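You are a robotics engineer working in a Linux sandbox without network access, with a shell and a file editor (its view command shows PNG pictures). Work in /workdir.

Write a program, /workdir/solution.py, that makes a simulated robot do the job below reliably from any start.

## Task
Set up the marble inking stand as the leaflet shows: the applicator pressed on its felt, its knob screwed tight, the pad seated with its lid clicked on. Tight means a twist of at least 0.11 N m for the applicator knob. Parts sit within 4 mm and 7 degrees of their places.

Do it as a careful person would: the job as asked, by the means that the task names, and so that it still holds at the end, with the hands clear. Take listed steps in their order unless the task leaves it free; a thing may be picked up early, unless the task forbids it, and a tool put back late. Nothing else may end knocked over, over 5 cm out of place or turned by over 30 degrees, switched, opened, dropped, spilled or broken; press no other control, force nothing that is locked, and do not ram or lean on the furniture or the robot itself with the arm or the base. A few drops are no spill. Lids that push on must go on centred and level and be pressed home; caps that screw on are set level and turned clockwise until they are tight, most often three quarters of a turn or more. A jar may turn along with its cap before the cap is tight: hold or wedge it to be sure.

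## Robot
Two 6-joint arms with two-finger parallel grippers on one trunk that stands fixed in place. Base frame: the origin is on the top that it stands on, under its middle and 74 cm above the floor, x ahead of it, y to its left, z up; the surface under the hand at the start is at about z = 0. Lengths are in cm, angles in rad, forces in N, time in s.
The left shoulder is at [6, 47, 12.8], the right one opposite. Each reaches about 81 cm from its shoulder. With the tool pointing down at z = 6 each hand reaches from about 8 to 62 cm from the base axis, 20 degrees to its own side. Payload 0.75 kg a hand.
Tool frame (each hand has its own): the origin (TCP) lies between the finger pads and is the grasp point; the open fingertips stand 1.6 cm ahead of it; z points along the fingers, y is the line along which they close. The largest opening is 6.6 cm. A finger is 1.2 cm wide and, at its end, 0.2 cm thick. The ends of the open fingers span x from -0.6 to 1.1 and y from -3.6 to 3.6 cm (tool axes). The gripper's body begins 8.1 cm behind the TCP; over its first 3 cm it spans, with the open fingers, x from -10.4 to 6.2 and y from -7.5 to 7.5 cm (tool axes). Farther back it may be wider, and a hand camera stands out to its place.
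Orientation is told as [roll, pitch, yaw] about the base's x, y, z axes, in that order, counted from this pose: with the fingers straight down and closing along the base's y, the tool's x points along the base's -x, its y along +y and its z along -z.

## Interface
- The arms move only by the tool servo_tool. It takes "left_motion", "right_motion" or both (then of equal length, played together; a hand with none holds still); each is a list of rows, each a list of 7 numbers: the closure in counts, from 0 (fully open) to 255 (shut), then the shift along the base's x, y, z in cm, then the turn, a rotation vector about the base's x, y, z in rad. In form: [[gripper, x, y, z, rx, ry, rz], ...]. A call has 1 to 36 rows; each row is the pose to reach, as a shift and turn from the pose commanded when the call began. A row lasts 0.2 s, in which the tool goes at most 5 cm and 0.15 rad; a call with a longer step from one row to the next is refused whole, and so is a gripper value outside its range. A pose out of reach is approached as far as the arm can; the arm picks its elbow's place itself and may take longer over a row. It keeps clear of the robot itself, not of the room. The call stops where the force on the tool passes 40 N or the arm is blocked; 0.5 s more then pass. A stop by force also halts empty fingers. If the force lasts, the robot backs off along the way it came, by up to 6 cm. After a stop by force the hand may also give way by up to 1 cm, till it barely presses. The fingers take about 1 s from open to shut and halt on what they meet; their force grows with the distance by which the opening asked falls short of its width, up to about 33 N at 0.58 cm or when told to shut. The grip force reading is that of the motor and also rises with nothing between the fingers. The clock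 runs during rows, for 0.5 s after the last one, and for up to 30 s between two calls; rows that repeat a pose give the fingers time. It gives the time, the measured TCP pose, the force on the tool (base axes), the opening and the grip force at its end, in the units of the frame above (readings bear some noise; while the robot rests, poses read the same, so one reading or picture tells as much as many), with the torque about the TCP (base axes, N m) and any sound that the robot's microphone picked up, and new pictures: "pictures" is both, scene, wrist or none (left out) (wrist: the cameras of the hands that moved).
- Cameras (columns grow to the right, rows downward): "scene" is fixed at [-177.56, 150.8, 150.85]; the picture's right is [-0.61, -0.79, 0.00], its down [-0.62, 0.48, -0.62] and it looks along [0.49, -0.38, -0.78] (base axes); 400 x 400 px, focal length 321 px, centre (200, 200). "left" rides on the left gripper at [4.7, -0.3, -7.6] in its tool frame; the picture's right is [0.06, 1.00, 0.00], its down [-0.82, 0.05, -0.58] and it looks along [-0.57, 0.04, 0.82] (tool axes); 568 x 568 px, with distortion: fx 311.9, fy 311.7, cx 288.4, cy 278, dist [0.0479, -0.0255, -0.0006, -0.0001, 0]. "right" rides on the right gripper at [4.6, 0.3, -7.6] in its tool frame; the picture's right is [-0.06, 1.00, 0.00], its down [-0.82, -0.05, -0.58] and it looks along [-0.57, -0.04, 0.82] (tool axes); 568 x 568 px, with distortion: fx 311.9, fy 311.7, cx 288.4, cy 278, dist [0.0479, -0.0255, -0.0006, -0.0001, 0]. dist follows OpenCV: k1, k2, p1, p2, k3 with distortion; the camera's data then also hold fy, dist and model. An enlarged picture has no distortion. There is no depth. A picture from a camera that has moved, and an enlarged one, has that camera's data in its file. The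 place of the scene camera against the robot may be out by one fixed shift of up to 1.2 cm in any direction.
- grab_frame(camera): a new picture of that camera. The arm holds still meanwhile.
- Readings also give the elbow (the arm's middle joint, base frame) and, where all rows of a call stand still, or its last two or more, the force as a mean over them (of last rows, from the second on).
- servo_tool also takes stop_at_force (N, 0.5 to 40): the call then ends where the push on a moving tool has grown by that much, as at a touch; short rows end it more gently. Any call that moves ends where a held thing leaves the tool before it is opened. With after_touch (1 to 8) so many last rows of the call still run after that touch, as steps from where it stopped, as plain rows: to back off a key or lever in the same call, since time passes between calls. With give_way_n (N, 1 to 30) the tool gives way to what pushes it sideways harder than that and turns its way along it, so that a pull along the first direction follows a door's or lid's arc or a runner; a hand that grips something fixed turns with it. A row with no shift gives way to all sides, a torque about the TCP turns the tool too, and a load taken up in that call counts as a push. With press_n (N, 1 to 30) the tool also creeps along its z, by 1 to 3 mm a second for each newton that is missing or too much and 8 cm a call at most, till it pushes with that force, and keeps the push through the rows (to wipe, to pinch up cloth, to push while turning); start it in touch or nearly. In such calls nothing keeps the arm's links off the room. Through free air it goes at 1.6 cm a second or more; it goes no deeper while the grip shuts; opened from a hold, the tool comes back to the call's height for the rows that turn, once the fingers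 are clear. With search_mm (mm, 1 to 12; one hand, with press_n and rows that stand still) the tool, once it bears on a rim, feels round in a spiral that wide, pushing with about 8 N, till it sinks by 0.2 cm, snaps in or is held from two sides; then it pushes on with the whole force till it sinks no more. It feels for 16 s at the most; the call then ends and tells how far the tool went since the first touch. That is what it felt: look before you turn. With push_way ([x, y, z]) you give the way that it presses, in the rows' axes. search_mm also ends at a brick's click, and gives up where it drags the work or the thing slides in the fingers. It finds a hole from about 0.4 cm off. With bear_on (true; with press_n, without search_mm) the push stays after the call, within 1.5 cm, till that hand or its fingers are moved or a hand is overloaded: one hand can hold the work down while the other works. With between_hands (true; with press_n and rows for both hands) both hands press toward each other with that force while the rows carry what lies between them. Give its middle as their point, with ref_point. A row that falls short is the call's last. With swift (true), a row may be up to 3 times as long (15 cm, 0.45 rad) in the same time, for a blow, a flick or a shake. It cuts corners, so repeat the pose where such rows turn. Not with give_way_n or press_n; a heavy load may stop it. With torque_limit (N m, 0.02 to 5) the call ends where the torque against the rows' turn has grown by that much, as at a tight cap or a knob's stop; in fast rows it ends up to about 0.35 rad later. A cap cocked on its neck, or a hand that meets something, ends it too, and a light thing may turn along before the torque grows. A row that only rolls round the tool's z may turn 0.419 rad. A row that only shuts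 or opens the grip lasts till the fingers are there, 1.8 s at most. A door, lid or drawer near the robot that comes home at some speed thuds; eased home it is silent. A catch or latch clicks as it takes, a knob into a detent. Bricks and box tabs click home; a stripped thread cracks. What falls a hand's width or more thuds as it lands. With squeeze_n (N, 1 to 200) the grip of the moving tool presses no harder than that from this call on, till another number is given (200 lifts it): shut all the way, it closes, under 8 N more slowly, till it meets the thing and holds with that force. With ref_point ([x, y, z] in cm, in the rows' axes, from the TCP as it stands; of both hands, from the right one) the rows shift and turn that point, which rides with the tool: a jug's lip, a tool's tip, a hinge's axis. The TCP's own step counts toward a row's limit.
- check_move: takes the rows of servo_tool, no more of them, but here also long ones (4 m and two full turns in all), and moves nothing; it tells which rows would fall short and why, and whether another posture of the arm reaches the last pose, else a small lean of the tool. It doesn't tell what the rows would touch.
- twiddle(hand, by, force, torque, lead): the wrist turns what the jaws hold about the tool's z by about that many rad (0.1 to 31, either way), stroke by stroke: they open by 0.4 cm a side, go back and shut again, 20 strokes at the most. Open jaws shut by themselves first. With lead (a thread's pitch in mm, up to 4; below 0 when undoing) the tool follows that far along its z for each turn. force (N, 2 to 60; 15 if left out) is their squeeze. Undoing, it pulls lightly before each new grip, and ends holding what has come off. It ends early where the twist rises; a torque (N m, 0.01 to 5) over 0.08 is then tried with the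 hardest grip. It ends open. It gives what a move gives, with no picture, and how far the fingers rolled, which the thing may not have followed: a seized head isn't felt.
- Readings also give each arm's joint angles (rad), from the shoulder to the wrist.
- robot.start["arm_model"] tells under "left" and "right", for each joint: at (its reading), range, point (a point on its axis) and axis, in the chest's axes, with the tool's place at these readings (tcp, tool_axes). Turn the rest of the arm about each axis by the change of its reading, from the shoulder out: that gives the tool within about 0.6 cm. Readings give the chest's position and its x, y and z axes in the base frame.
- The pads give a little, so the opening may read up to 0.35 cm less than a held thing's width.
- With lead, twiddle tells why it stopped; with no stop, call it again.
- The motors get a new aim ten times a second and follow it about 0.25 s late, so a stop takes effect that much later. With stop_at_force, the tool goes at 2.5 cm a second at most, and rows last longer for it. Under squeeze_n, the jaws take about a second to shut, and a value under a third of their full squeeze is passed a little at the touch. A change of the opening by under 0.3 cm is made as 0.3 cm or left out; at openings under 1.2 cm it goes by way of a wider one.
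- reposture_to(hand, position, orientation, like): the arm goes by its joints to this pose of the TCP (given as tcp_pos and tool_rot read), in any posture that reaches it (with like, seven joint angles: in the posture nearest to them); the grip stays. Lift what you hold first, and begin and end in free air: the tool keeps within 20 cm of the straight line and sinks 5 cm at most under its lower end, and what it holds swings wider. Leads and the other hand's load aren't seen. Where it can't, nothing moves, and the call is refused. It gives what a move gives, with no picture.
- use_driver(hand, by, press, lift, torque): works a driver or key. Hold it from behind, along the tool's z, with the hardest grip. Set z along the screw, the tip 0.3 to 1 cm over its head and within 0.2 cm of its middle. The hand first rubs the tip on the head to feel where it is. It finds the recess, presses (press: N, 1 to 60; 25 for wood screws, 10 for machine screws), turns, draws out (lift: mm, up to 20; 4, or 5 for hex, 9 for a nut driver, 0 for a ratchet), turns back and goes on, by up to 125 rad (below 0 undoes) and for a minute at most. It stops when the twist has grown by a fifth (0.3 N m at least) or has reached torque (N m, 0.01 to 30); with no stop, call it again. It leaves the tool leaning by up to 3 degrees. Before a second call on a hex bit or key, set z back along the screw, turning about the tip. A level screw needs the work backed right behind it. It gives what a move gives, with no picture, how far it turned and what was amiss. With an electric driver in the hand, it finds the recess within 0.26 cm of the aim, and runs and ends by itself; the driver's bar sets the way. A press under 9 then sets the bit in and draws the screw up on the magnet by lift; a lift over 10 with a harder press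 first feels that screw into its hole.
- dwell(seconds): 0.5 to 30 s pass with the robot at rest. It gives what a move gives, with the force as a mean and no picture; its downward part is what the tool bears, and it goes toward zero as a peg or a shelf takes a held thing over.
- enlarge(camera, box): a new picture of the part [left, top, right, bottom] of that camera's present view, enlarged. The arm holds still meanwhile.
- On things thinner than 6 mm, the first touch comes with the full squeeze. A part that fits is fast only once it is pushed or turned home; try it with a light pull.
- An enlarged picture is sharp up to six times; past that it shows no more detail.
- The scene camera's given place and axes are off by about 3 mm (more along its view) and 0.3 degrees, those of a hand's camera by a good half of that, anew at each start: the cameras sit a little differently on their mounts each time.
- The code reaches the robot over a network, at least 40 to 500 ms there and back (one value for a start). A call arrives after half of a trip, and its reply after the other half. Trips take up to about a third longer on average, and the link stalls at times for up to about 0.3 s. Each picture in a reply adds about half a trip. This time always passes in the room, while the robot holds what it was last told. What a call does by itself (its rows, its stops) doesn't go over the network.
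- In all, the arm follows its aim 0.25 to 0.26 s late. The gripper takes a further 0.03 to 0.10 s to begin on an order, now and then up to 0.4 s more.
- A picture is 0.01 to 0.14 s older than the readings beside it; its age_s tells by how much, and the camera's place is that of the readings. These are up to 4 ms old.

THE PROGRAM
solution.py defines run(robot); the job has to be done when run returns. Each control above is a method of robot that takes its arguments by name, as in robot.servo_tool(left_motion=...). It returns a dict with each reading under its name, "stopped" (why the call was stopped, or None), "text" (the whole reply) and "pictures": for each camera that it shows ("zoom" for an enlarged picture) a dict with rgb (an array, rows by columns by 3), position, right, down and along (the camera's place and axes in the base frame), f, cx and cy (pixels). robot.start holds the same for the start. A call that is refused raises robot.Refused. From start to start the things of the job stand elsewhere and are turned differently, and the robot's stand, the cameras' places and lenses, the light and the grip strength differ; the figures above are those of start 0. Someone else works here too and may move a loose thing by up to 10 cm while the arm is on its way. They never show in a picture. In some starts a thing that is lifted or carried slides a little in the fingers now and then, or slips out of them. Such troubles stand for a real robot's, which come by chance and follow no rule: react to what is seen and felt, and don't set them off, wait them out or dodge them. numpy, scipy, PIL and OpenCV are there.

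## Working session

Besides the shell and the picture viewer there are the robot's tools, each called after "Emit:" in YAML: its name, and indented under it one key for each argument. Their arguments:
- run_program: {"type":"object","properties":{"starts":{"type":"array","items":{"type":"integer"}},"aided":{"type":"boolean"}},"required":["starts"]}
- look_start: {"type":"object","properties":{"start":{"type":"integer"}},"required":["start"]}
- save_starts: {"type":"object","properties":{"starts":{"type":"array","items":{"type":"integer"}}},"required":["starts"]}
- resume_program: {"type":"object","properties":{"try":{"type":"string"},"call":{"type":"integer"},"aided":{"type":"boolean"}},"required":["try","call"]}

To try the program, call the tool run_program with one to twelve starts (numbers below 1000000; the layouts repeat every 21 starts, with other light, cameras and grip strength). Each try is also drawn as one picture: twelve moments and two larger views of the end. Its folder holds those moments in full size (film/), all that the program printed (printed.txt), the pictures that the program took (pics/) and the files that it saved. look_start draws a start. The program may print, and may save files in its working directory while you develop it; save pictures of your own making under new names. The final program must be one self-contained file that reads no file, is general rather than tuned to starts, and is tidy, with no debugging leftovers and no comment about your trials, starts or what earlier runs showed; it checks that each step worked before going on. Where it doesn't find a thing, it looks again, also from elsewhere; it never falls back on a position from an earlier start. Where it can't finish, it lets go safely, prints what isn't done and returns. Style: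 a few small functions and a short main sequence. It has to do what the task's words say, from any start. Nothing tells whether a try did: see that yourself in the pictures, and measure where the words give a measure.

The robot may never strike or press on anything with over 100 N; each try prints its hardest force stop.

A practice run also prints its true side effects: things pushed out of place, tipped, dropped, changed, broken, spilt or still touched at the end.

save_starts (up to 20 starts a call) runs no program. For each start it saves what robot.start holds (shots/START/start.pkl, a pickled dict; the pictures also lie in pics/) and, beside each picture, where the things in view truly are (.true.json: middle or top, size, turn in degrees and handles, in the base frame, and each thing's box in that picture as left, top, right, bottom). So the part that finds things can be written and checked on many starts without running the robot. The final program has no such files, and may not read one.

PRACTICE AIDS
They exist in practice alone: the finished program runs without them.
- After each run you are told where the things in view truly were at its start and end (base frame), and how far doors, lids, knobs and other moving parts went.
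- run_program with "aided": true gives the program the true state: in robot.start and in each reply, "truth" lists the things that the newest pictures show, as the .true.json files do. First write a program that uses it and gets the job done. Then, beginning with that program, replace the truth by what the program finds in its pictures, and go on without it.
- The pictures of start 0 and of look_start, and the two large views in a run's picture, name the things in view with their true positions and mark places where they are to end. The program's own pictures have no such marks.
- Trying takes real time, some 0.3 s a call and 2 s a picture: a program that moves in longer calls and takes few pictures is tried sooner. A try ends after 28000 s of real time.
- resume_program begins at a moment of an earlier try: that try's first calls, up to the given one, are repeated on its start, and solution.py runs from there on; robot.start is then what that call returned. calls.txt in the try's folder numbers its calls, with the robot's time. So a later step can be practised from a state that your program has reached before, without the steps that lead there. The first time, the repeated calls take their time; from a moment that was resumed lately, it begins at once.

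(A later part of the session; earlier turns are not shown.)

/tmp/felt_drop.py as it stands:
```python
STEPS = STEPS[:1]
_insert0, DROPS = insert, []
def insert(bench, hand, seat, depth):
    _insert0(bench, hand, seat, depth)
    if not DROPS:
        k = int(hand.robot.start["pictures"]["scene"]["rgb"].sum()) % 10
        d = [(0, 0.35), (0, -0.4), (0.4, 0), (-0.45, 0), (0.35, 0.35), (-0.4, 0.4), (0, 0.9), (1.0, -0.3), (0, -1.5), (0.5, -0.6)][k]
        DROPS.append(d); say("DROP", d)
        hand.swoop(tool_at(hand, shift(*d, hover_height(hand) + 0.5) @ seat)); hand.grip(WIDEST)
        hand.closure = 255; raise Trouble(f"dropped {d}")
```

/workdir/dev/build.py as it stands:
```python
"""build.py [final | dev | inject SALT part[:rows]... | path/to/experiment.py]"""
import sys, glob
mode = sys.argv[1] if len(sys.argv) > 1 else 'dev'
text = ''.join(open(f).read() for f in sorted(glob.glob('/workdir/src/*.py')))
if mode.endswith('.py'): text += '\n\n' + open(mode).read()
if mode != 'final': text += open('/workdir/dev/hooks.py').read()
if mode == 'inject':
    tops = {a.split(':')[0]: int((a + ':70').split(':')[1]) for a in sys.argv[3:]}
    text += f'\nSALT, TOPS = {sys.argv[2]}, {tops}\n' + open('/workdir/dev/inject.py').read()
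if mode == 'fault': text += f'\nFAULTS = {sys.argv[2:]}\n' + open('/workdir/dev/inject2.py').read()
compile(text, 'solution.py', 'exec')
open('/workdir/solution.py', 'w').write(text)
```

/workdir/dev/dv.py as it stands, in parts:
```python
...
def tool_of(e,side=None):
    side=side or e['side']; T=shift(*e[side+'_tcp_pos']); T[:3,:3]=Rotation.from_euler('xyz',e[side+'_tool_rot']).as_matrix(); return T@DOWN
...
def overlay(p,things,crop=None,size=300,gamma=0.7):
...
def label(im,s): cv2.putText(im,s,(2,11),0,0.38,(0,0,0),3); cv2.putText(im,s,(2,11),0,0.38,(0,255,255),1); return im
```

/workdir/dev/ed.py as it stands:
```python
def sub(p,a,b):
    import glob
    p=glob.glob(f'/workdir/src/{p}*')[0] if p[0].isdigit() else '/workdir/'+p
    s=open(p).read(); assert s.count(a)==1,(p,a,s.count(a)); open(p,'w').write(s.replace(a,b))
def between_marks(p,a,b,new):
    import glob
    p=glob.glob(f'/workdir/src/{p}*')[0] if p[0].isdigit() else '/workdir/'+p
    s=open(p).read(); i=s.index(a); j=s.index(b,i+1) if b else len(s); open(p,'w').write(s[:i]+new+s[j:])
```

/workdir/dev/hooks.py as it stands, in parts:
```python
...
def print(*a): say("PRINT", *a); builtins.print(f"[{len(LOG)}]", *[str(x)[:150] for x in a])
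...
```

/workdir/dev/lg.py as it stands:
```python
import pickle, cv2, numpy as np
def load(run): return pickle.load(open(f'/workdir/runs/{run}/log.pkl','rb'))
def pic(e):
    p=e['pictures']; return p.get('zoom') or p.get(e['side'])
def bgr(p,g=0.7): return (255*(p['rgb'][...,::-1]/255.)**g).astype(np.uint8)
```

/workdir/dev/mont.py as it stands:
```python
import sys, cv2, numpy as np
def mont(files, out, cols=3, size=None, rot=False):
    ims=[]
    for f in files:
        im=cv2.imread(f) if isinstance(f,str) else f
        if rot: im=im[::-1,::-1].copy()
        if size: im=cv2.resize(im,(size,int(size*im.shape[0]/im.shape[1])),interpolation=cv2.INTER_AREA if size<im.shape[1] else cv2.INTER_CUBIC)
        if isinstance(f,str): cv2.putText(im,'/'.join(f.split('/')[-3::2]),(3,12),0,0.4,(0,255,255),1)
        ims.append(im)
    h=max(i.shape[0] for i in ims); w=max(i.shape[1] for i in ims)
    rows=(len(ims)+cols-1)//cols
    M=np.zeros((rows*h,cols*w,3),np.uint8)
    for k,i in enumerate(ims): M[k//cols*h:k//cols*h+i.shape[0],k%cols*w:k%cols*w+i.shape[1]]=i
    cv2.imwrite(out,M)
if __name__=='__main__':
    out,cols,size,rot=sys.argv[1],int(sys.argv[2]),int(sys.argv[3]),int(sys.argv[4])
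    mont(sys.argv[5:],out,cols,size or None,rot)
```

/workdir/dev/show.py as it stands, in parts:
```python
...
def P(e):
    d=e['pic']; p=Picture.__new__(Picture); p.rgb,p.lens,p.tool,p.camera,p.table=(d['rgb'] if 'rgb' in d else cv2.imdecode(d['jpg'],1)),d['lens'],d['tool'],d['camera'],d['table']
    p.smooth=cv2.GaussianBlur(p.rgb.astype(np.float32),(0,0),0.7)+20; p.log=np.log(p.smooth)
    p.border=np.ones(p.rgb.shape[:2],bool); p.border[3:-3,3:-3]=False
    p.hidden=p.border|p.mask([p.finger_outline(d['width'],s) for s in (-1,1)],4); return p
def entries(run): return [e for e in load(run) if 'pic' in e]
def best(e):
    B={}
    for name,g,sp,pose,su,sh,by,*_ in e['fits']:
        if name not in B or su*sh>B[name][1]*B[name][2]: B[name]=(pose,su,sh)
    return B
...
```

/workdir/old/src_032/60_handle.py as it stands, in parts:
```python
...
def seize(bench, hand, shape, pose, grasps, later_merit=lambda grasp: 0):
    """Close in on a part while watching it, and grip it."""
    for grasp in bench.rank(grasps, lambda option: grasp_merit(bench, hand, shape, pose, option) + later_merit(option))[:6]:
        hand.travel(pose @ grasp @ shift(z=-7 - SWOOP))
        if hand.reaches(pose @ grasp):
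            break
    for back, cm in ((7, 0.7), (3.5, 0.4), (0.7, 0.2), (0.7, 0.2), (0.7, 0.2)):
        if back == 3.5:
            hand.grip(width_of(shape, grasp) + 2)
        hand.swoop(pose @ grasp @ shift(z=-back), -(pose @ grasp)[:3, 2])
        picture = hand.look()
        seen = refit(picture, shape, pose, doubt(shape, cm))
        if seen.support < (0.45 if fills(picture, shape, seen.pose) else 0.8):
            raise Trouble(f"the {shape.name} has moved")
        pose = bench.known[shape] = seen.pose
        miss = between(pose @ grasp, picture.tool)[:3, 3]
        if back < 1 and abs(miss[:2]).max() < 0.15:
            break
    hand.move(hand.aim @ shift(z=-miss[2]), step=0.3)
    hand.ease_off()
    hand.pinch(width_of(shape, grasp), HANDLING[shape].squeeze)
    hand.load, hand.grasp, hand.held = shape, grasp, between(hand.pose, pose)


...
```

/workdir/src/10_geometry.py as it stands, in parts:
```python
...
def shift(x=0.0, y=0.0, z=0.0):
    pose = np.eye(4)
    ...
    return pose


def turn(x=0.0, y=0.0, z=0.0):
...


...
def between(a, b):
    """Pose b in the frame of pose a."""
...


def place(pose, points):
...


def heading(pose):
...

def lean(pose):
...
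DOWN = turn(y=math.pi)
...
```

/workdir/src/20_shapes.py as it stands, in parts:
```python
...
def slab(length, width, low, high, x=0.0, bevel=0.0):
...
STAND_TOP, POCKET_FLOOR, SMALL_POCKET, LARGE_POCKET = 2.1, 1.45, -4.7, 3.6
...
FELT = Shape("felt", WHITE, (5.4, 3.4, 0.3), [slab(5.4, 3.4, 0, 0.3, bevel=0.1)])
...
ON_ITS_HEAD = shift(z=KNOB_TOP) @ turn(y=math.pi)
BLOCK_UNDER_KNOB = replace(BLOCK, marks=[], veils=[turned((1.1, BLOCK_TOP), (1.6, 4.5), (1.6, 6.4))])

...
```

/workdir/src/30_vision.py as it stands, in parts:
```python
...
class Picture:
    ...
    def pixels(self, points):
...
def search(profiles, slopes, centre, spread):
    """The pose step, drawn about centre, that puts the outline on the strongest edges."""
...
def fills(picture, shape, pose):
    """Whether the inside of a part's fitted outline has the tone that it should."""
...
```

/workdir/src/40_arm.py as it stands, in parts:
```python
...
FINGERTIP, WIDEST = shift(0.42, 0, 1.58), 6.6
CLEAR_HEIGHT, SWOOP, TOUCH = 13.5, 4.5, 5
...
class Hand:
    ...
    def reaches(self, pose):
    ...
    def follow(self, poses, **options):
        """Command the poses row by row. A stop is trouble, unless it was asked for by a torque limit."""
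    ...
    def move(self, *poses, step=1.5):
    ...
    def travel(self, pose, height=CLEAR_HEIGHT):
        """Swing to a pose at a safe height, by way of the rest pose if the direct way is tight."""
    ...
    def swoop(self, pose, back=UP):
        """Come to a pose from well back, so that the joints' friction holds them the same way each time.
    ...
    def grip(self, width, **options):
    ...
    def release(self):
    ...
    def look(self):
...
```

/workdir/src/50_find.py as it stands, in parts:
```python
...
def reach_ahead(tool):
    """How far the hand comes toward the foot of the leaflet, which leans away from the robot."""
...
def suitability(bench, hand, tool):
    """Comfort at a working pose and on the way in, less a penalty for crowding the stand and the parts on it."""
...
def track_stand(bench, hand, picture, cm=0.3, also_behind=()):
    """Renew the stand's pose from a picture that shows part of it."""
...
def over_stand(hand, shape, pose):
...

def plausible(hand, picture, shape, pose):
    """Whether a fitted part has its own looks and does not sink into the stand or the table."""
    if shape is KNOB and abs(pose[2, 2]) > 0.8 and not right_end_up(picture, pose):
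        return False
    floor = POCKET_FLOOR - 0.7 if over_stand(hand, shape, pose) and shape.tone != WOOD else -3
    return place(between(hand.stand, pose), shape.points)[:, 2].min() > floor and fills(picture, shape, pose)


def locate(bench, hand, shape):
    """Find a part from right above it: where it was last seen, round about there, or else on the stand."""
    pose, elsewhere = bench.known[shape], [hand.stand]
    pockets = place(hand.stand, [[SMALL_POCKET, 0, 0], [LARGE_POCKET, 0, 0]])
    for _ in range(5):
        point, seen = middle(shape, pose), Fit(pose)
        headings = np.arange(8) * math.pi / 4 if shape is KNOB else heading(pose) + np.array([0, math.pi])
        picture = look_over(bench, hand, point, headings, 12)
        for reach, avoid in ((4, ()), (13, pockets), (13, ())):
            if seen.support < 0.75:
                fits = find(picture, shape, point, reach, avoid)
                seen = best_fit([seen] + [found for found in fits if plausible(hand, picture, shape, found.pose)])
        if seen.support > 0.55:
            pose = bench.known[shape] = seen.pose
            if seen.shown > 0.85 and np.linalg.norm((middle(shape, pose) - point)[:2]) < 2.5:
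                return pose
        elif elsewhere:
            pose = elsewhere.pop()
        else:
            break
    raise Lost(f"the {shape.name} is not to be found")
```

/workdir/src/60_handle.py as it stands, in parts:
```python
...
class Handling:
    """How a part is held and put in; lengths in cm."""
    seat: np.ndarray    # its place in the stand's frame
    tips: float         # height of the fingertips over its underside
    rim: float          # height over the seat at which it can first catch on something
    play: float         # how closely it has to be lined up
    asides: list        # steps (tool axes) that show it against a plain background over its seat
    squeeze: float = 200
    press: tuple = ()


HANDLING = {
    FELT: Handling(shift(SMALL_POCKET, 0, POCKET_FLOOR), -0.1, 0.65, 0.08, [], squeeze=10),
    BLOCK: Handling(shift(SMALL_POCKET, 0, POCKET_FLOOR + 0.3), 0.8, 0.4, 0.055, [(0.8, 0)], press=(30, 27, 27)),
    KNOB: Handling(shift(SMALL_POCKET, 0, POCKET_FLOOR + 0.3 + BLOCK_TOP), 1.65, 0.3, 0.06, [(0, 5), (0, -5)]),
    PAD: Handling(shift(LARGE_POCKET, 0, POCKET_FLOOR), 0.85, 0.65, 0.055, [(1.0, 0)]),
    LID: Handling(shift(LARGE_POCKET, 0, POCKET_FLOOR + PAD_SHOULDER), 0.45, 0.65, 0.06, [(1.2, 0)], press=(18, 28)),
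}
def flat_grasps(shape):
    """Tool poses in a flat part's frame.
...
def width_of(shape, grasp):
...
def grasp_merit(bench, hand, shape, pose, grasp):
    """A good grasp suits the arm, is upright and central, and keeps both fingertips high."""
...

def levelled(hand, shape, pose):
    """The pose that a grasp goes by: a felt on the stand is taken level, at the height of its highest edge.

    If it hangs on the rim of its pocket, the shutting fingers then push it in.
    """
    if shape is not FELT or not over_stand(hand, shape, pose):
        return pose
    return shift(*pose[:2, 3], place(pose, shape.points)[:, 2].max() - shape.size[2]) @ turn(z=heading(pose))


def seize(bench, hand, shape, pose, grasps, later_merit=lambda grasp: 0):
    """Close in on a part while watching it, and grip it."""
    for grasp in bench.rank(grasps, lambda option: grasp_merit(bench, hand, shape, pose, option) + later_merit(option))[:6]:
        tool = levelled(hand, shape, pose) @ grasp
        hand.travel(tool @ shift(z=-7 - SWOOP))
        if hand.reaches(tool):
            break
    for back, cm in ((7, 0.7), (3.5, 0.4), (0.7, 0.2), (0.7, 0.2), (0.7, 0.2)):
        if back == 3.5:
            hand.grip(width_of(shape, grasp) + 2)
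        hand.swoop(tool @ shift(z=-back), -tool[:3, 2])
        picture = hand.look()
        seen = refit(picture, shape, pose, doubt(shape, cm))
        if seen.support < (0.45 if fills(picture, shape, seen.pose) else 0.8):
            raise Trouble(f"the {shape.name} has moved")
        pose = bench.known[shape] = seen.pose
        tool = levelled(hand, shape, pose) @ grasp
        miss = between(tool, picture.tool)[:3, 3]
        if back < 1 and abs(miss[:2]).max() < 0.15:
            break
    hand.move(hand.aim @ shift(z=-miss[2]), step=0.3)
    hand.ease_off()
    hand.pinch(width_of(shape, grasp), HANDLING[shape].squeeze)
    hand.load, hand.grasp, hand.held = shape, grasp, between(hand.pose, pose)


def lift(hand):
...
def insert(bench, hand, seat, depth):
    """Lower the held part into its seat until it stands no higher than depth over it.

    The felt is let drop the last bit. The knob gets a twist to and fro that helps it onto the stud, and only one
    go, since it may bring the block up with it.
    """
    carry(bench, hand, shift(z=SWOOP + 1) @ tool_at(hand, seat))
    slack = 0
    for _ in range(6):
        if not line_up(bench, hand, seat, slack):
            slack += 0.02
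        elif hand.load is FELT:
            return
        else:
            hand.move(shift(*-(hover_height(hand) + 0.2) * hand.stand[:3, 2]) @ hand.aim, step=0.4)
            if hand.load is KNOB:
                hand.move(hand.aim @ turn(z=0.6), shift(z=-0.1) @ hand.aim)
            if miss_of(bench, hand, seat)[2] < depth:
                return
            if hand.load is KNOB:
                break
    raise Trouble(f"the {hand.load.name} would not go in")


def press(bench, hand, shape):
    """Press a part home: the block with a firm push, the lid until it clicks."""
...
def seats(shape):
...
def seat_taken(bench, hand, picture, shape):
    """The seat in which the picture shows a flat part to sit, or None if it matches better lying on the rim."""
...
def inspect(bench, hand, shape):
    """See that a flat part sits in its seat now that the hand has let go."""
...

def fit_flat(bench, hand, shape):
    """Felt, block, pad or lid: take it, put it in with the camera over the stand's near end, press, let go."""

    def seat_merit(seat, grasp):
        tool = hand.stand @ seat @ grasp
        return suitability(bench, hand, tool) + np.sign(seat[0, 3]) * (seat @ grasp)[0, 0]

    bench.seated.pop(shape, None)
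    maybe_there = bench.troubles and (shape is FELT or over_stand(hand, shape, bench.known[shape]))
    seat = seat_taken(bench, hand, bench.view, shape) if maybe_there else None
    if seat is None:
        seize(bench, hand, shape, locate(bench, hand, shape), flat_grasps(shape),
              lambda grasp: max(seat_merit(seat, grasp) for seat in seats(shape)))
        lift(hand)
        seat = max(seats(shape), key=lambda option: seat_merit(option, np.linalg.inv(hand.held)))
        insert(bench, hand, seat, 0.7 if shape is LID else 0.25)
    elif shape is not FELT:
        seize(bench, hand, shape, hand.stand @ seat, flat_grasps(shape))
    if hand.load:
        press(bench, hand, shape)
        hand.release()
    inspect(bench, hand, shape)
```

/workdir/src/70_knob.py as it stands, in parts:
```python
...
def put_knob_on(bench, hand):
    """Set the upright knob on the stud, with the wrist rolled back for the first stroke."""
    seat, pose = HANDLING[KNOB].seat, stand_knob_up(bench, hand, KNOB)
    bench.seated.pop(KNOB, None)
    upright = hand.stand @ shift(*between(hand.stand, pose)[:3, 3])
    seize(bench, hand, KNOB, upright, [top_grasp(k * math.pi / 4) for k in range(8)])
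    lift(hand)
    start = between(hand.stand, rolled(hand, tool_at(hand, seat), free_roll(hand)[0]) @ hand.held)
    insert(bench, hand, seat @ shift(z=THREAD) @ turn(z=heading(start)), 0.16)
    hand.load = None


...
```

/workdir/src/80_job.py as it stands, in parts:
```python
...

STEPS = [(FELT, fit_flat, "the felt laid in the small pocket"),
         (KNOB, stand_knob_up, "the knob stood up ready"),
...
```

```bash
cd /workdir
for s in 302 303 304 305 306 308; do echo == $s; awk -F'[][]' '$2>=41 && $2<=66' runs/045_start$s/out.txt | grep -e LOCATED -e take -e seize -e INSPECT -e stand | head -9 | cut -c1-125; done
```

```text
== 302
[45] stand left [18.7  4.7 -0.2 -0.  -0.  -0.3] 0.93/0.92
[45] INSPECT felt False [-3.6 -0.4  2.4] tilt 5.8 su 0.96/1.00 true [-3.7  0.8  3.   0.   8. ]
[53]   LOCATED felt (array([11.5,  8.4,  4.9]), 5) ([13.9, 6.0, 1.9], 8)
[57]    take felt moved [  4.4 -10.7   2.    2.9   3.1  -1.1] su 0.63/1.00 at [ 3.8 11.4 83.1]
[60]    take felt moved [ 3.6 -1.1 -3.3 -0.7 -3.4 -0.1] su 0.64/1.00 at [ 4.7  2.2 56.2]
[62]    take felt moved [ 1.4 -0.8 -3.6 -0.5 -1.7 -0.2] su 0.65/1.00 at [ 2.3  1.1 28.8]
[64]    take felt moved [ 0.8 -0.3 -0.3 -0.3 -0.4 -0.1] su 0.64/1.00 at [ 1.1  0.5 25.6]
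[66]   seize felt left lean 0 w 0.0 Fz 1.0 None
== 303
[47] stand left [18.2  2.7 -0.3  0.1 -0.  -0.9] 0.86/0.97
[47] INSPECT felt False [ 4.4 -7.8  4.1] tilt 0.4 su 0.58/1.00 true [ 5.6 -6.4  7.   0.   0. ]
[49]   LOCATED felt (array([14.3,  5.2,  3.9]), 24) ([13.5, 4.6, 2.3], 0)
[53]    take felt moved [ 13.2  15.1  -5.9 -19.5   1.    3.8] su 0.48/1.00 at [ 33.8 -19.7  98.1]
[56]    take felt moved [-17.9 -10.8   4.2  -3.5  -5.6  -3. ] su 0.57/1.00 at [ 5.5  9.4 47.7]
[58]    take felt moved [-0.7 -1.2 -2.6 -1.  -1.3  0.3] su 0.55/1.00 at [19.8  1.8 34.3]
[60]    take felt moved [-0.3 -0.2 -0.7 -0.8 -1.1  0.1] su 0.55/1.00 at [21.6 -0.1 29.8]
[62]   seize felt left lean 9 w 0.0 Fz 1.5 None
== 304
[43] stand left [19.1  3.3  0.5 -0.1  0.  -2.5] 0.83/0.87
[43] INSPECT felt False [ 6.2 -0.5  2.3] tilt 1.2 su 0.98/1.00 true [ 7.4 -2.7  7.   0.   0. ]
[47]   LOCATED felt (array([26.3,  4.3,  1.7]), 30) ([22.9, 5.6, 2.3], 0)
[51]    take felt moved [-4.2 -1.   3.8 17.3  1.1  3.4] su 0.75/1.00 at [-6.2  5.  94.7]
[54]    take felt moved [-0.9  0.3  1.4  0.9  0.3  1.2] su 0.76/1.00 at [-10.8  -0.2  53.9]
[56]    take felt moved [-0.5 -0.2  0.6  0.3 -0.4 -0.3] su 0.75/1.00 at [-4.9 -0.9 27.7]
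[58]   seize felt left lean 26 w 0.0 Fz 1.4 None
== 305
[44] stand right [18.3  0.9  0.2  0.   0.   0.7] 0.80/0.97
[44] INSPECT felt False [-4.5  3.   4.6] tilt 0.2 su 0.92/1.00 true [-4.4  4.9  7.   0.   0. ]
[48]   LOCATED felt (array([15.8, -5.8,  3. ]), 40) ([14.6, -2.6, 2.3], 0)
[52]    take felt moved [ -5.2   1.5  -2.8 -13.8 -10.4   6.6] su 0.73/1.00 at [  8.4   4.3 105.2]
[55]    take felt moved [-16.2  -7.7 -12.9  15.9   1.9  -1.9] su 0.65/1.00 at [14.8 16.6 70.9]
[57]    take felt moved [-2.4  3.  -1.9 -0.7 -0.5 -0.2] su 0.38/1.00 at [ 8.4  2.4 33.8]
[57]   seize felt right lean 26 w 6.59 Fz 2.9 None
[59] stand right [18.2  0.9  0.2  0.   0.   0.7] 0.83/0.90
[59] INSPECT felt False [-4.4  3.   4.7] tilt 0.5 su 0.93/0.97 true [-4.4  4.9  7.   0.   0. ]
== 306
[43] stand left [17.  -3.4 -0.3  0.  -0.  -1.6] 0.86/0.95
[43] INSPECT felt False [ 9.6 -3.3  4.7] tilt 0.2 su 0.79/1.00 true [10. -2.  7.  0.  0.]
[45]   LOCATED felt (array([16.6,  0.3,  1.7]), 2) ([16.6, 0.9, 2.3], 0)
[49]    take felt moved [ 0.4  0.1  0.3  0.9  0.3 -0.2] su 0.98/1.00 at [ 0.9  0.  84.9]
[52]    take felt moved [ 0.4  1.2  1.  -0.7 -0.2 -0.1] su 0.86/1.00 at [ 0.9 -0.7 48.6]
[54]    take felt moved [ 0.6  0.8  0.3  0.8  0.1 -0.2] su 0.84/1.00 at [ 1.4 -0.  22.3]
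[58]   seize felt left lean 1 w 0.0 Fz 3.1 None
== 308
[47] stand right [19.9 -2.   0.2 -0.   0.   0. ] 0.91/0.96
[47] INSPECT felt False [0.3 4.9 2. ] tilt 2.2 su 0.66/1.00 true [ 2.2  4.4  3.   0.  13. ]
[51]   LOCATED felt (array([16. , -5.5,  3.7]), 42) ([15.7, -0.9, 1.9], 13)
[55]    take felt moved [-14.5  -0.5 -11.4  25.5   1.6   3.8] su 0.76/1.00 at [  9.6  16.5 106.9]
[58]    take felt moved [ 1.5  1.7  1.5 -2.4  1.5  0.9] su 0.75/1.00 at [-7.7 -0.9 55.1]
[60]    take felt moved [ 2.4 -0.7  1.6 -0.6  1.2  1.4] su 0.73/1.00 at [-4.7 -2.8 23.9]
[62]    take felt moved [0.5 0.5 0.3 0.5 1.  1. ] su 0.67/1.00 at [-6.6  0.1 26.8]
[64]   seize felt right lean 12 w 0.0 Fz 1.4 None
```

```bash
cd /workdir && python3 - <<'E'
import sys; sys.path.insert(0,'dev')
from show import *
ims=[]
for s,n in ((302,45),(303,47),(304,43),(305,44),(306,43),(306,54),(308,47),(307,None)):
    E=entries(f'045_start{s}')
    e=[e for e in E if e['n']==n][0] if n else [e for e in E if e['n']>38 and 'stand' in best(e)][0]
    p=P(e); B=best(e); c=p.pixels(place(B['stand'][0],[[SMALL_POCKET,0,2]]))[0] if 'stand' in B else p.pixels(B['felt'][0][:3,3][None])[0]
    ims.append(label(overlay(p,[],crop=(*c,95 if 'stand' in B else 170),size=320),f'{s} {e["n"]}'))
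mont(ims,'/tmp/m.png',4)
E
awk -F'[][]' '$2>=30 && $2<=95' runs/045_start307/out.txt | grep -e LOCATED -e seize -e INSPECT -e line_up | cut -c1-125
```

```text
[33]    line_up [ 2.5 -5.  -3.7 -0.6 -0.5 -0.4] st 0.98/0.58 est [ 2.5 -5.  22.3] true [ 2.5 -4.3 20.   0.   1. ] Fz 1.8
[35]    line_up [ 1.3 -1.9 -0.2 -0.4 -0.1  0. ] st 0.98/0.67 est [ 1.3 -1.9 10.7] true [ 0.6 -1.7  9.   0.   2. ] Fz 1.7
[37]    line_up [ 0.5  1.   0.5 -0.3 -0.1  0.1] st 0.96/0.62 est [ 0.5  1.  11.4] true [0.1 1.1 9.  0.  2. ] Fz 2.5
[43] INSPECT felt False [-1.8  1.2 -4.7] tilt 11.6 su 0.95/1.00 true [-0.2 -1.1  0.   0.   0. ]
[53]   LOCATED felt False ([24.6, 6.1, 1.6], 0)
[65] INSPECT felt True [-0.6 -1.9  0.8] tilt 3.9 su 0.68/1.00 true [-0.2 -1.1  0.   0.   0. ]
[66] INSPECT felt False [-2.3  1.4 -5.6] tilt 10.4 su 0.96/1.00 true [-0.2 -1.1  0.   0.   0. ]
[68] INSPECT felt False [-2.1  1.6 -5.4] tilt 11.6 su 0.97/1.00 true [-0.2 -1.1  0.   0.   0. ]
[78]   LOCATED felt False ([24.6, 6.1, 1.6], 0)
[91] INSPECT felt True [-1.2 -2.6 -2.8] tilt 2.7 su 1.00/0.86 true [-0.2 -1.1  0.   0.   0. ]
[92] INSPECT felt True [-1.1 -2.6 -2.9] tilt 2.9 su 1.00/0.87 true [-0.2 -1.1  0.   0.   0. ]
```

View /tmp/m.png

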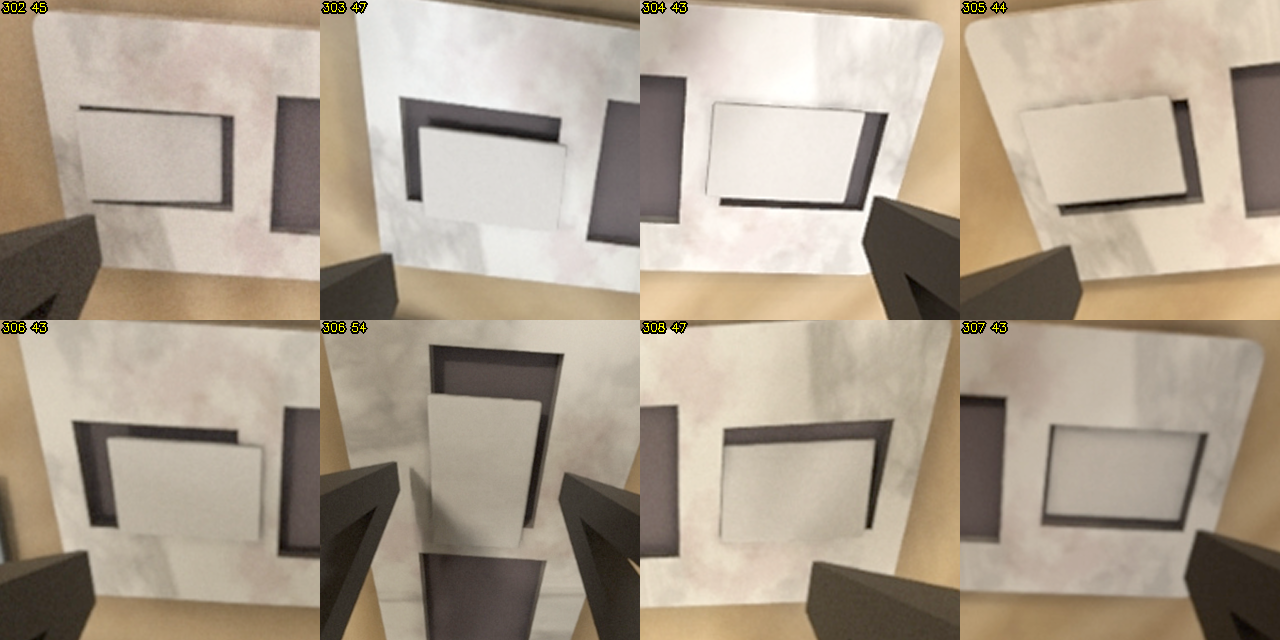

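```bash
cd /workdir && cat > dev/leaf.py <<'E'
"""leaf.py RUN...: when the leaflet moved, and how far ahead the hand came"""
import sys; sys.path.insert(0,'/workdir/dev')
from dv import *
for run in sys.argv[1:]:
    L=load(run); last=None; far=[]
    for e in L:
        for side in ('left','right'):
            if side+'_motion' in e['args'] and e['call']=='servo_tool':
                T=tool_of(e,side); far.append((round(reach_ahead(T),1),e['n'],np.round(T[:3,3],0).tolist(),round(math.degrees(lean(T@DOWN))),round(math.degrees(heading(T@DOWN)))))
        for t in e.get('truth',[]):
            if 'leaflet' in t['name']:
                c=t['centre'][:2]
                if last and np.hypot(*(np.array(c)-last))>0.15: print(run,e['n'],last,'->',c,max(far))
                last=c; far=far[-1:]
E
python3 dev/leaf.py 045_start302 045_start304 045_start306 | cut -c1-150; python3 - <<'E'
import sys; sys.path.insert(0,'/workdir/dev')
from dv import *
R=[]
for run in sorted(os.listdir('runs')):
    if run[:3] in('042','043','044'):
        R.append(max(round(reach_ahead(tool_of(e,s)),1) for e in load(run)[3:] for s in('left','right') if s+'_motion' in e['args'] and e['call']=='servo_tool'))
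print(sorted(float(r) for r in R))
print([t for e in load('045_start304') for t in e.get('truth',[]) if 'leaflet' in t['name']][0])
E
```

```text
045_start302 220 [47.4, 1.0] -> [48.3, 0.5] (np.float64(39.5), 220, [35.0, -15.0, 8.0], 5, -11)
045_start304 86 [47.0, -8.8] -> [47.4, -8.7] (np.float64(25.3), 86, [33.0, -22.0, 4.0], 51, -16)
045_start304 88 [47.4, -8.7] -> [47.9, -8.7] (np.float64(26.1), 88, [34.0, -22.0, 4.0], 50, -16)
045_start304 90 [47.9, -8.7] -> [48.3, -8.6] (np.float64(26.6), 90, [34.0, -22.0, 5.0], 50, -15)
045_start304 92 [48.3, -8.6] -> [49.3, -8.6] (np.float64(27.9), 92, [35.0, -22.0, 4.0], 50, -15)
045_start306 87 [43.6, -4.6] -> [43.9, -4.6] (np.float64(29.5), 87, [34.0, -22.0, 5.0], 32, 165)
045_start306 89 [43.9, -4.6] -> [44.1, -4.4] (np.float64(29.8), 89, [34.0, -22.0, 5.0], 32, 165)
[24.9, 25.0, 26.1, 26.1, 26.8, 27.2, 27.4, 28.1, 28.1, 28.5, 28.5, 28.7, 29.0, 29.1, 29.1, 29.3, 29.4, 29.5, 29.7, 30.3, 30.5, 30.9, 31.5, 32.2, 32.7, 33.5, 33.5, 33.5, 34.8, 35.0, 35.5, 35.6]
{'name': 'inking leaflet', 'centre': [47.0, -8.8, 13.3], 'size': [42.0, 19.3, 26.5], 'yaw': -106.0, 'tilt': 0, 'foot_top_z': [0.0, 26.5]}
```

```bash
cd /workdir && python3 - <<'E'
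import re,glob,numpy as np,ast
R={}
for f in sorted(glob.glob('runs/0[2-9]*/out.txt')):
    if f[5:8]<'029': continue
    for l in open(f):
        m=re.search(r'locate (\w+) \d+ \[(.*?)\] lean (\d+) su (\S+)/(\S+) (.*)',l)
        if not m or float(m[4])<0.55: continue
        p=np.array(m[2].split(),float); t=ast.literal_eval(m[6])
        ok=bool(t) and np.hypot(*(p[:2]-t[0][0][:2]))<2.2
        R.setdefault((m[1],ok),[]).append(float(m[4]))
for k,v in sorted(R.items()): print(k,len(v),np.histogram(v,[.55,.6,.65,.7,.75,.8,.85,.9,1.01])[0])
E
```

```text
('block', np.False_) 10 [4 3 0 1 2 0 0 0]
('block', np.True_) 160 [ 3  6  5  7 28 46 37 28]
('felt', np.False_) 147 [ 8 14  9 35 74  3  1  3]
('felt', np.True_) 105 [ 2  1  1  0  1  2  6 92]
('knob', np.False_) 7 [2 0 0 0 1 0 4 0]
('knob', np.True_) 342 [10 19 20 30 47 56 67 93]
('lid', np.False_) 11 [0 0 4 1 2 0 3 1]
('lid', np.True_) 81 [ 0  0  4 10  8 11 15 33]
('pad', np.False_) 4 [0 0 0 0 0 1 1 2]
('pad', np.True_) 71 [ 0  0  0  1 12 14 22 22]
```

```bash
cd /workdir && python3 - <<'E'
import sys; sys.path.insert(0,'dev')
from ed import *
between_marks('60', 'def levelled', 'def seize', '')
sub('60', '''        tool = levelled(hand, shape, pose) @ grasp
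        hand.travel(tool @ shift(z=-7 - SWOOP))
        if hand.reaches(tool):
''', '''        hand.travel(pose @ grasp @ shift(z=-7 - SWOOP))
        if hand.reaches(pose @ grasp):
''')
sub('60', '''        hand.swoop(tool @ shift(z=-back), -tool[:3, 2])
''', '''        hand.swoop(pose @ grasp @ shift(z=-back), -(pose @ grasp)[:3, 2])
''')
sub('60', '''        tool = levelled(hand, shape, pose) @ grasp
        miss = between(tool, picture.tool)[:3, 3]
''', '''        miss = between(pose @ grasp, picture.tool)[:3, 3]
''')
between_marks('60', 'def fit_flat', None, '''def put_in(bench, hand, shape):
    """Take a flat part and put it in its seat, with the camera over the stand's near end."""

    def seat_merit(seat, grasp):
        return suitability(bench, hand, hand.stand @ seat @ grasp) + np.sign(seat[0, 3]) * (seat @ grasp)[0, 0]

    seize(bench, hand, shape, locate(bench, hand, shape), flat_grasps(shape),
          lambda grasp: max(seat_merit(seat, grasp) for seat in seats(shape)))
    lift(hand)
    insert(bench, hand, max(seats(shape), key=lambda seat: seat_merit(seat, np.linalg.inv(hand.held))))


def square_up(bench, hand, across):
    """Push a felt that hangs on the rim into its pocket, with the fingertips sliding on the stand's top."""
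    top = shift(SMALL_POCKET, 0, STAND_TOP)
    grasps = [turn(z=(flip + across / 2) * math.pi) @ turn(y=pitch) @ DOWN @ np.linalg.inv(FINGERTIP)
              for flip, pitch in product((0, 1), (0, 0.2, -0.2, 0.4, -0.4))]
    grasp = max(grasps, key=lambda option: grasp_merit(bench, hand, FELT, hand.stand @ top, option))
    hand.travel(shift(z=3 + SWOOP) @ hand.stand @ top @ grasp)
    for height, cm in ((3, 1), (0.7, 0.5), (0.7, 0.3)):
        hand.swoop(shift(z=height) @ hand.stand @ top @ grasp)
        track_stand(bench, hand, hand.look(), cm, [(STRAY_FELT, hand.stand @ top)])
    hand.move(shift(z=-0.6) @ hand.aim, step=0.3)
    hand.follow([hand.aim] * 10, press_n=2)
    hand.grip(width_of(FELT, grasp) - 0.1)
    hand.release()


def fit_felt(bench, hand, shape):
    """Drop the felt into its pocket, or square it up if it already lies over that."""
    if bench.troubles % 4 and fills(bench.view, shape, hand.stand @ HANDLING[shape].seat):
        for across in (0, 1):
            square_up(bench, hand, across)
    else:
        put_in(bench, hand, shape)
        hand.release()
    inspect(bench, hand, shape)


def fit_flat(bench, hand, shape):
    """Put the block, the pad or the lid in, unless it already sits there, and press it home."""
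    bench.seated.pop(shape, None)
    last_seen_there = bench.troubles and over_stand(hand, shape, bench.known[shape])
    seat = seat_taken(bench, hand, bench.view, shape) if last_seen_there else None
    if seat is None:
        put_in(bench, hand, shape)
    else:
        seize(bench, hand, shape, hand.stand @ seat, flat_grasps(shape))
    press(bench, hand, shape)
    hand.release()
    inspect(bench, hand, shape)
''')
sub('60', '''    asides: list ''', '''    sunk: float         # height over the seat below which it counts as in
    asides: list ''')
sub('60', "0.65, 0.08, [], squeeze", "0.65, 0.08, 0.25, [], squeeze")
sub('60', "0.4, 0.055, [(0.8, 0)]", "0.4, 0.055, 0.25, [(0.8, 0)]")
sub('60', "0.3, 0.06, [(0, 5), (0, -5)]", "0.3, 0.06, 0.16, [(0, 5), (0, -5)]")
sub('60', "0.65, 0.055, [(1.0, 0)]", "0.65, 0.055, 0.25, [(1.0, 0)]")
sub('60', "0.65, 0.06, [(1.2, 0)]", "0.65, 0.06, 0.7, [(1.2, 0)]")
sub('60', '''def insert(bench, hand, seat, depth):
    """Lower the held part into its seat until it stands no higher than depth over it.
''', '''def insert(bench, hand, seat):
    """Lower the held part into its seat.
''')
sub('60', "[2] < depth:", "[2] < HANDLING[hand.load].sunk:")
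sub('70', "@ turn(z=heading(start)), 0.16)", "@ turn(z=heading(start)))")
sub('80', "(FELT, fit_flat,", "(FELT, fit_felt,")
sub('20', '''BLOCK_UNDER_KNOB =''', '''STRAY_FELT = replace(FELT, veils=[slab(7, 5, 0, 0.3)])
BLOCK_UNDER_KNOB =''')
sub('50', '''def plausible(hand, picture, shape, pose):
    """Whether a fitted part has its own looks and does not sink into the stand or the table."""
''', '''def plausible(hand, picture, shape, seen):
    """Whether a fitted part has its own looks and does not sink into the stand or the table."""
    pose = seen.pose
    if shape is FELT and seen.support < 0.8:    # any white strip gives three of its sides
        return False
''')
sub('50', "plausible(hand, picture, shape, found.pose)", "plausible(hand, picture, shape, found)")
E
sed -i 's/def insert(bench, hand, seat, depth)/def insert(bench, hand, seat)/; s/_insert0(bench, hand, seat, depth)/_insert0(bench, hand, seat)/' /tmp/felt_drop.py; cp /tmp/felt_drop.py dev/; python3 dev/build.py dev; python3 dev/fake.py 0 | tail -1;  python3 dev/build.py /tmp/felt_drop.py
```

```text
0 195 2460 st 9 fL0 kL14 kL28 bL9 kR0 pR0 lR0 H 5/7 6/14 5/7 4/7 6/11 {} {} []
```

Emit:
run_program:
  starts: [302,303,304,305,306,308]
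  aided: true

```text
start 302: the program ran to its end; ended at 153 s after 71 calls; force stops 0; side effects: none; picture: runs/046_start302/film.png
truly, at the start (base frame, cm): marble inking stand middle [18.8, 4.7, 1.1], turned -14.0 degrees; white blending felt middle [10.0, 20.8, 1.8], turned -78.0 degrees; applicator block middle [17.3, 26.2, 2.3], turned -62.0 degrees; small solvent pad middle [17.2, -18.1, 2.0], turned 56.0 degrees; applicator knob middle [12.9, 32.6, 2.2], turned 178.0 degrees; solvent pad lid middle [4.2, -18.6, 1.1], turned 132.0 degrees; craft foil roll middle [68.0, -53.0, 7.5], turned 90.0 degrees; applicator parts board middle [13.2, 26.1, 0.8], turned -78.0 degrees; solvent pad board middle [18.1, -19.1, 0.4], turned -59.0 degrees; blank tag carton middle [67.0, 48.0, 3.0], turned -98.0 degrees; inking leaflet middle [47.4, 1.0, 13.3], turned -100.0 degrees
truly, at the end (base frame, cm): marble inking stand middle [18.7, 4.4, 1.1], turned -13.0 degrees; white blending felt middle [14.3, 5.6, 1.6], turned -13.0 degrees; applicator block middle [17.3, 26.2, 2.3], turned -62.0 degrees; small solvent pad middle [17.2, -18.1, 2.0], turned 56.0 degrees; applicator knob middle [12.9, 32.6, 2.2], turned 178.0 degrees; solvent pad lid middle [4.2, -18.6, 1.1], turned 132.0 degrees; applicator parts board middle [13.2, 26.1, 0.8], turned -78.0 degrees; solvent pad board middle [18.1, -19.1, 0.4], turned -59.0 degrees; inking leaflet middle [47.4, 1.0, 13.3], turned -100.0 degrees
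[36] felt: dropped (-0.45, 0)
[71] The inking stand is set up.

start 303: the program ran to its end; ended at 233 s after 98 calls; force stops 0; side effects: none; picture: runs/046_start303/film.png
truly, at the start (base frame, cm): marble inking stand middle [16.7, 1.9, 1.1], turned -49.0 degrees; white blending felt middle [20.8, -20.1, 1.8], turned 83.0 degrees; applicator block middle [24.1, -29.8, 2.3], turned 11.0 degrees; small solvent pad middle [26.8, 27.1, 2.0], turned 158.0 degrees; solvent pad lid middle [26.9, 16.0, 1.5], turned -1.0 degrees; solvent pad board middle [18.3, 23.3, 0.4], turned 90.0 degrees; applicator parts board middle [16.1, -24.1, 0.8], turned 83.0 degrees
truly, at the end (base frame, cm): marble inking stand middle [16.7, 1.9, 1.1], turned -49.0 degrees; white blending felt middle [13.6, 5.6, 1.6], turned -50.0 degrees; applicator block middle [24.1, -29.8, 2.3], turned 11.0 degrees; small solvent pad middle [26.8, 27.1, 2.0], turned 158.0 degrees; solvent pad lid middle [26.9, 16.0, 1.5], turned -1.0 degrees; solvent pad board middle [18.3, 23.3, 0.4], turned 90.0 degrees; applicator parts board middle [16.1, -24.1, 0.8], turned 83.0 degrees
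[46] felt: dropped (0.5, -0.6)
[63] felt: the left arm was stopped: stopped in row 3 (left hand): the held thing left the tool; the commanded pose is now the measured one
[98] The inking stand is set up.

start 304: the program ran to its end; ended at 427 s after 183 calls; force stops 0; side effects: none; picture: runs/046_start304/film.png
truly, at the start (base frame, cm): marble inking stand middle [19.9, 3.0, 1.1], turned -143.0 degrees; applicator block middle [6.6, 23.8, 1.9], turned 46.0 degrees; small solvent pad middle [4.5, -15.2, 1.6], turned -167.0 degrees; solvent pad lid middle [21.8, -21.7, 1.5], turned -145.0 degrees; craft foil roll middle [68.0, -53.0, 7.5], turned 90.0 degrees; solvent pad board middle [14.8, -27.1, 0.4], turned -104.0 degrees; applicator parts board middle [18.3, 25.1, 0.8], turned -89.0 degrees; inking leaflet middle [47.0, -8.8, 13.3], turned -106.0 degrees; blank tag carton middle [67.0, 48.0, 3.0], turned -98.0 degrees
truly, at the end (base frame, cm): marble inking stand middle [20.2, 2.6, 1.1], turned -145.0 degrees; applicator block middle [6.6, 23.8, 1.9], turned 46.0 degrees; small solvent pad middle [4.5, -15.2, 1.6], turned -167.0 degrees; applicator knob middle [16.0, 34.5, 2.2], turned 163.0 degrees; solvent pad lid middle [21.8, -21.7, 1.5], turned -145.0 degrees; applicator parts board middle [18.3, 25.1, 0.8], turned -89.0 degrees; solvent pad board middle [14.8, -27.1, 0.4], turned -104.0 degrees; inking leaflet middle [47.0, -8.8, 13.3], turned -106.0 degrees
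[36] felt: dropped (1.0, -0.3)
[68] felt: the felt does not sit in its place
[98] felt: the felt does not sit in its place
[128] felt: the felt does not sit in its place
[137] felt: the felt is not to be found
[183] The inking stand is set up.

start 305: the program ran to its end; ended at 179 s after 75 calls; force stops 0; side effects: none; picture: runs/046_start305/film.png
truly, at the start (base frame, cm): marble inking stand middle [18.8, 0.4, 1.1], turned 41.0 degrees; applicator block middle [2.6, 22.4, 1.5], turned -76.0 degrees; small solvent pad middle [13.7, -24.1, 2.0], turned 113.0 degrees; solvent pad lid middle [27.7, -20.6, 0.7], turned -25.0 degrees; craft foil roll middle [68.0, -53.0, 7.5], turned 90.0 degrees; applicator parts board middle [16.6, 22.3, 0.8], turned -85.0 degrees; solvent pad board middle [10.4, -24.9, 0.4], turned -86.0 degrees; inking leaflet middle [45.2, -5.4, 13.3], turned -94.0 degrees
truly, at the end (base frame, cm): marble inking stand middle [18.8, 0.6, 1.1], turned 41.0 degrees; white blending felt middle [15.3, -2.3, 1.6], turned 41.0 degrees; applicator block middle [2.6, 22.4, 1.5], turned -76.0 degrees; small solvent pad middle [13.7, -24.1, 2.0], turned 113.0 degrees; solvent pad lid middle [27.7, -20.6, 0.7], turned -25.0 degrees; applicator parts board middle [16.6, 22.3, 0.8], turned -85.0 degrees; solvent pad board middle [10.4, -24.9, 0.4], turned -86.0 degrees; inking leaflet middle [45.2, -5.4, 13.3], turned -94.0 degrees
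[38] felt: dropped (-0.4, 0.4)
[75] The inking stand is set up.

start 306: the program ran to its end; ended at 563 s after 246 calls; force stops 0; side effects: none; picture: runs/046_start306/film.png
truly, at the start (base frame, cm): marble inking stand middle [16.8, -2.8, 1.1], turned -90.0 degrees; applicator block middle [22.9, 12.6, 1.5], turned -151.0 degrees; small solvent pad middle [21.9, -20.2, 1.2], turned 151.0 degrees; solvent pad lid middle [-3.3, -21.9, 1.5], turned -19.0 degrees; craft foil roll middle [63.0, -58.0, 7.5], turned 90.0 degrees; blank tag carton middle [62.0, 43.0, 3.0], turned -98.0 degrees; inking leaflet middle [43.5, -4.7, 13.3], turned -99.0 degrees
truly, at the end (base frame, cm): marble inking stand middle [16.9, -3.0, 1.1], turned -90.0 degrees; white blending felt middle [16.7, 1.7, 1.6], turned -90.0 degrees; applicator block middle [22.9, 12.6, 1.5], turned -151.0 degrees; small solvent pad middle [21.9, -20.2, 1.2], turned 151.0 degrees; solvent pad lid middle [-3.3, -21.9, 1.5], turned -19.0 degrees; applicator parts board middle [7.8, 19.9, 0.8], turned -95.0 degrees; solvent pad board middle [4.3, -26.6, 0.4], turned -92.0 degrees; inking leaflet middle [43.5, -4.7, 13.3], turned -99.0 degrees
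[40] felt: dropped (1.0, -0.3)
[72] felt: the felt does not sit in its place
[102] felt: the felt does not sit in its place
[133] felt: the felt does not sit in its place
[140] felt: the felt is not to be found
[181] felt: the felt does not sit in its place
[214] felt: the felt does not sit in its place
[244] felt: the felt does not sit in its place
[246] Not done: the felt laid in the small pocket

start 308: the program ran to its end; ended at 195 s after 76 calls; force stops 0; side effects: none; picture: runs/046_start308/film.png
truly, at the start (base frame, cm): marble inking stand middle [20.2, -1.1, 1.1], turned 3.0 degrees; applicator block middle [21.2, 17.3, 2.3], turned -122.0 degrees; small solvent pad middle [26.3, -35.9, 1.2], turned 78.0 degrees; applicator knob middle [20.6, 27.0, 2.2], turned -57.0 degrees; solvent pad lid middle [2.1, -18.8, 1.1], turned 116.0 degrees; craft foil roll middle [68.0, -53.0, 7.5], turned 90.0 degrees; applicator parts board middle [14.8, 25.4, 0.8], turned -86.0 degrees; inking leaflet middle [49.2, 11.6, 13.3], turned -93.0 degrees; solvent pad board middle [13.6, -23.8, 0.4], turned -100.0 degrees
truly, at the end (base frame, cm): marble inking stand middle [20.2, -1.1, 1.1], turned 3.0 degrees; white blending felt middle [15.6, -1.4, 1.6], turned 1.0 degrees; applicator block middle [21.2, 17.3, 2.3], turned -122.0 degrees; small solvent pad middle [26.3, -35.9, 1.2], turned 78.0 degrees; solvent pad lid middle [2.1, -18.8, 1.1], turned 116.0 degrees; applicator parts board middle [14.8, 25.4, 0.8], turned -86.0 degrees; solvent pad board middle [13.6, -23.8, 0.4], turned -100.0 degrees; inking leaflet middle [49.2, 11.6, 13.3], turned -93.0 degrees; orange album tag middle [31.8, 35.1, -21.3], turned -90.0 degrees
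[38] felt: dropped (0.35, 0.35)
[76] The inking stand is set up.
```

```bash
cd /workdir && for s in 302 303 304 305 306 308; do echo == $s; grep -e INSPECT runs/046_start$s/out.txt | cut -c1-110; done; python3 - <<'E'
import sys; sys.path.insert(0,'/workdir/dev')
from dv import *
for s in (302,305,306):
    L=load(f'046_start{s}')
    print(s,[(e['n'],[e[k+'_wrist_force'][2] for k in('left','right') if k+'_motion' in e['args']][0],[e[k+'_tcp_pos'][2] for k in('left','right') if k+'_motion' in e['args']][0]) for i,e in enumerate(L[:76]) if any('press_n' in x['args'] for x in L[max(0,i-1):i+2]) and e['call']=='servo_tool'])
E
```

```text
== 302
[69] INSPECT felt True [ 1.4 -0.3 -2.6] tilt 6.3 su 1.00/1.00 true [1.4 1.8 0.  0.  0. ]
== 303
[96] INSPECT felt True [-1.5  0.8 -1.9] tilt 1.6 su 1.00/1.00 true [-1.3  0.9  0.  -1.   0. ]
== 304
[68] INSPECT felt False [ 6.8 -1.7  4.7] tilt 0.2 su 0.95/1.00 true [ 6.  -2.9  7.  -1.   0. ]
[98] INSPECT felt False [4.5 0.3 0.9] tilt 6.9 su 0.98/1.00 true [ 4.2 -0.3  3.  -4.   8. ]
[128] INSPECT felt False [ 1.5 -0.2 -2.4] tilt 7.2 su 0.97/1.00 true [ 2.  -1.5  0.   1.   0. ]
[180] INSPECT felt True [ 1.3 -2.1 -1.8] tilt 1.9 su 1.00/1.00 true [ 1.5 -2.3  0.   1.   0. ]
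== 305
[73] INSPECT felt True [ 1.4  1.6 -1.6] tilt 2.5 su 0.91/1.00 true [1.6 1.1 0.  0.  0. ]
== 306
[72] INSPECT felt False [ 6.7 -0.6  1.8] tilt 1.4 su 0.82/1.00 true [ 6. -1.  3.  0.  8.]
[102] INSPECT felt False [-5.2 -1.2  2.2] tilt 5.8 su 0.75/1.00 true [-4. -1.  3.  0.  8.]
[133] INSPECT felt False [ 0.6 -0.2 -1.8] tilt 7.4 su 1.00/1.00 true [ 1. -1.  0.  0.  0.]
[181] INSPECT felt False [ 0.6 -0.1 -1.8] tilt 8.0 su 0.97/1.00 true [ 1. -1.  0.  0.  0.]
[214] INSPECT felt False [ 0.5 -0.3 -1.6] tilt 8.1 su 0.97/1.00 true [ 1. -2.  0.  0.  0.]
[244] INSPECT felt False [ 0.5 -0.2 -1.8] tilt 7.9 su 0.98/1.00 true [ 0. -2.  0.  0.  0.]
== 308
[74] INSPECT felt True [ 1.  -0.1 -1.4] tilt 2.9 su 0.96/1.00 true [ 0.9 -0.6  0.  -2.   0. ]
302 [(49, 2.8, 3.56), (50, 1.0, 3.48), (51, 1.1, 3.46), (62, 3.0, 3.58), (63, 3.1, 3.47), (64, 5.0, 3.47)]
305 [(54, 2.7, 4.12), (55, 3.8, 3.96), (56, 2.4, 3.94), (67, 2.3, 4.02), (68, 2.4, 3.91), (69, 1.4, 3.89)]
306 [(53, 2.5, 3.49), (54, 4.1, 3.47), (55, 3.5, 3.49), (66, 7.9, 3.75), (67, 4.6, 3.76), (68, 1.9, 3.76)]
```

```bash
cd /workdir && grep -h "INSPECT felt True" runs/04[234]*/out.txt | python3 -c "
import sys,re,numpy as np
A=np.array([[*map(float,re.search(r'True \[(.*?)\]',l)[1].split()),float(re.search(r'tilt (\S+)',l)[1])] for l in sys.stdin]); print(len(A),A.min(0),A.max(0),np.sort(A[:,3])[-6:],np.sort(np.hypot(A[:,0],A[:,1]))[-5:].round(1))"
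python3 - <<'E'
import sys; sys.path.insert(0,'dev')
from ed import *
sub('60', "        for across in (0, 1):\n            square_up(bench, hand, across)", "        for quarter_turns in (1, 0):\n            square_up(bench, hand, quarter_turns)")
sub('60', "def square_up(bench, hand, across):", "def square_up(bench, hand, quarter_turns):")
sub('60', "(flip + across / 2)", "(flip + quarter_turns / 2)")
E
python3 - <<'E'
s=open('/workdir/dev/felt_drop.py').read()
s=s.replace("[(0, 0.35), (0, -0.4), (0.4, 0), (-0.45, 0), (0.35, 0.35), (-0.4, 0.4), (0, 0.9), (1.0, -0.3), (0, -1.5), (0.5, -0.6)][k]","[(0, 0.35), (0, -0.4), (0.4, 0), (-0.45, 0), (0.35, 0.35), (-0.4, 0.4), (0, 0.9), (0.7, -0.3), (0.1, -0.3), (0.5, -0.6)][k]")
s=s.replace("hand.closure = 255; raise","hand.closure = 255; hand.load = FELT; raise")
open('/workdir/dev/felt_drop.py','w').write(s)
E
python3 dev/build.py dev/felt_drop.py
```

```text
31 [-0.1 -0.9 -3.   0.1] [ 1.1  0.9 -1.1  2.3] [1.8 1.8 2.  2.  2.1 2.3] [0.9 1.  1.1 1.2 1.2]
```

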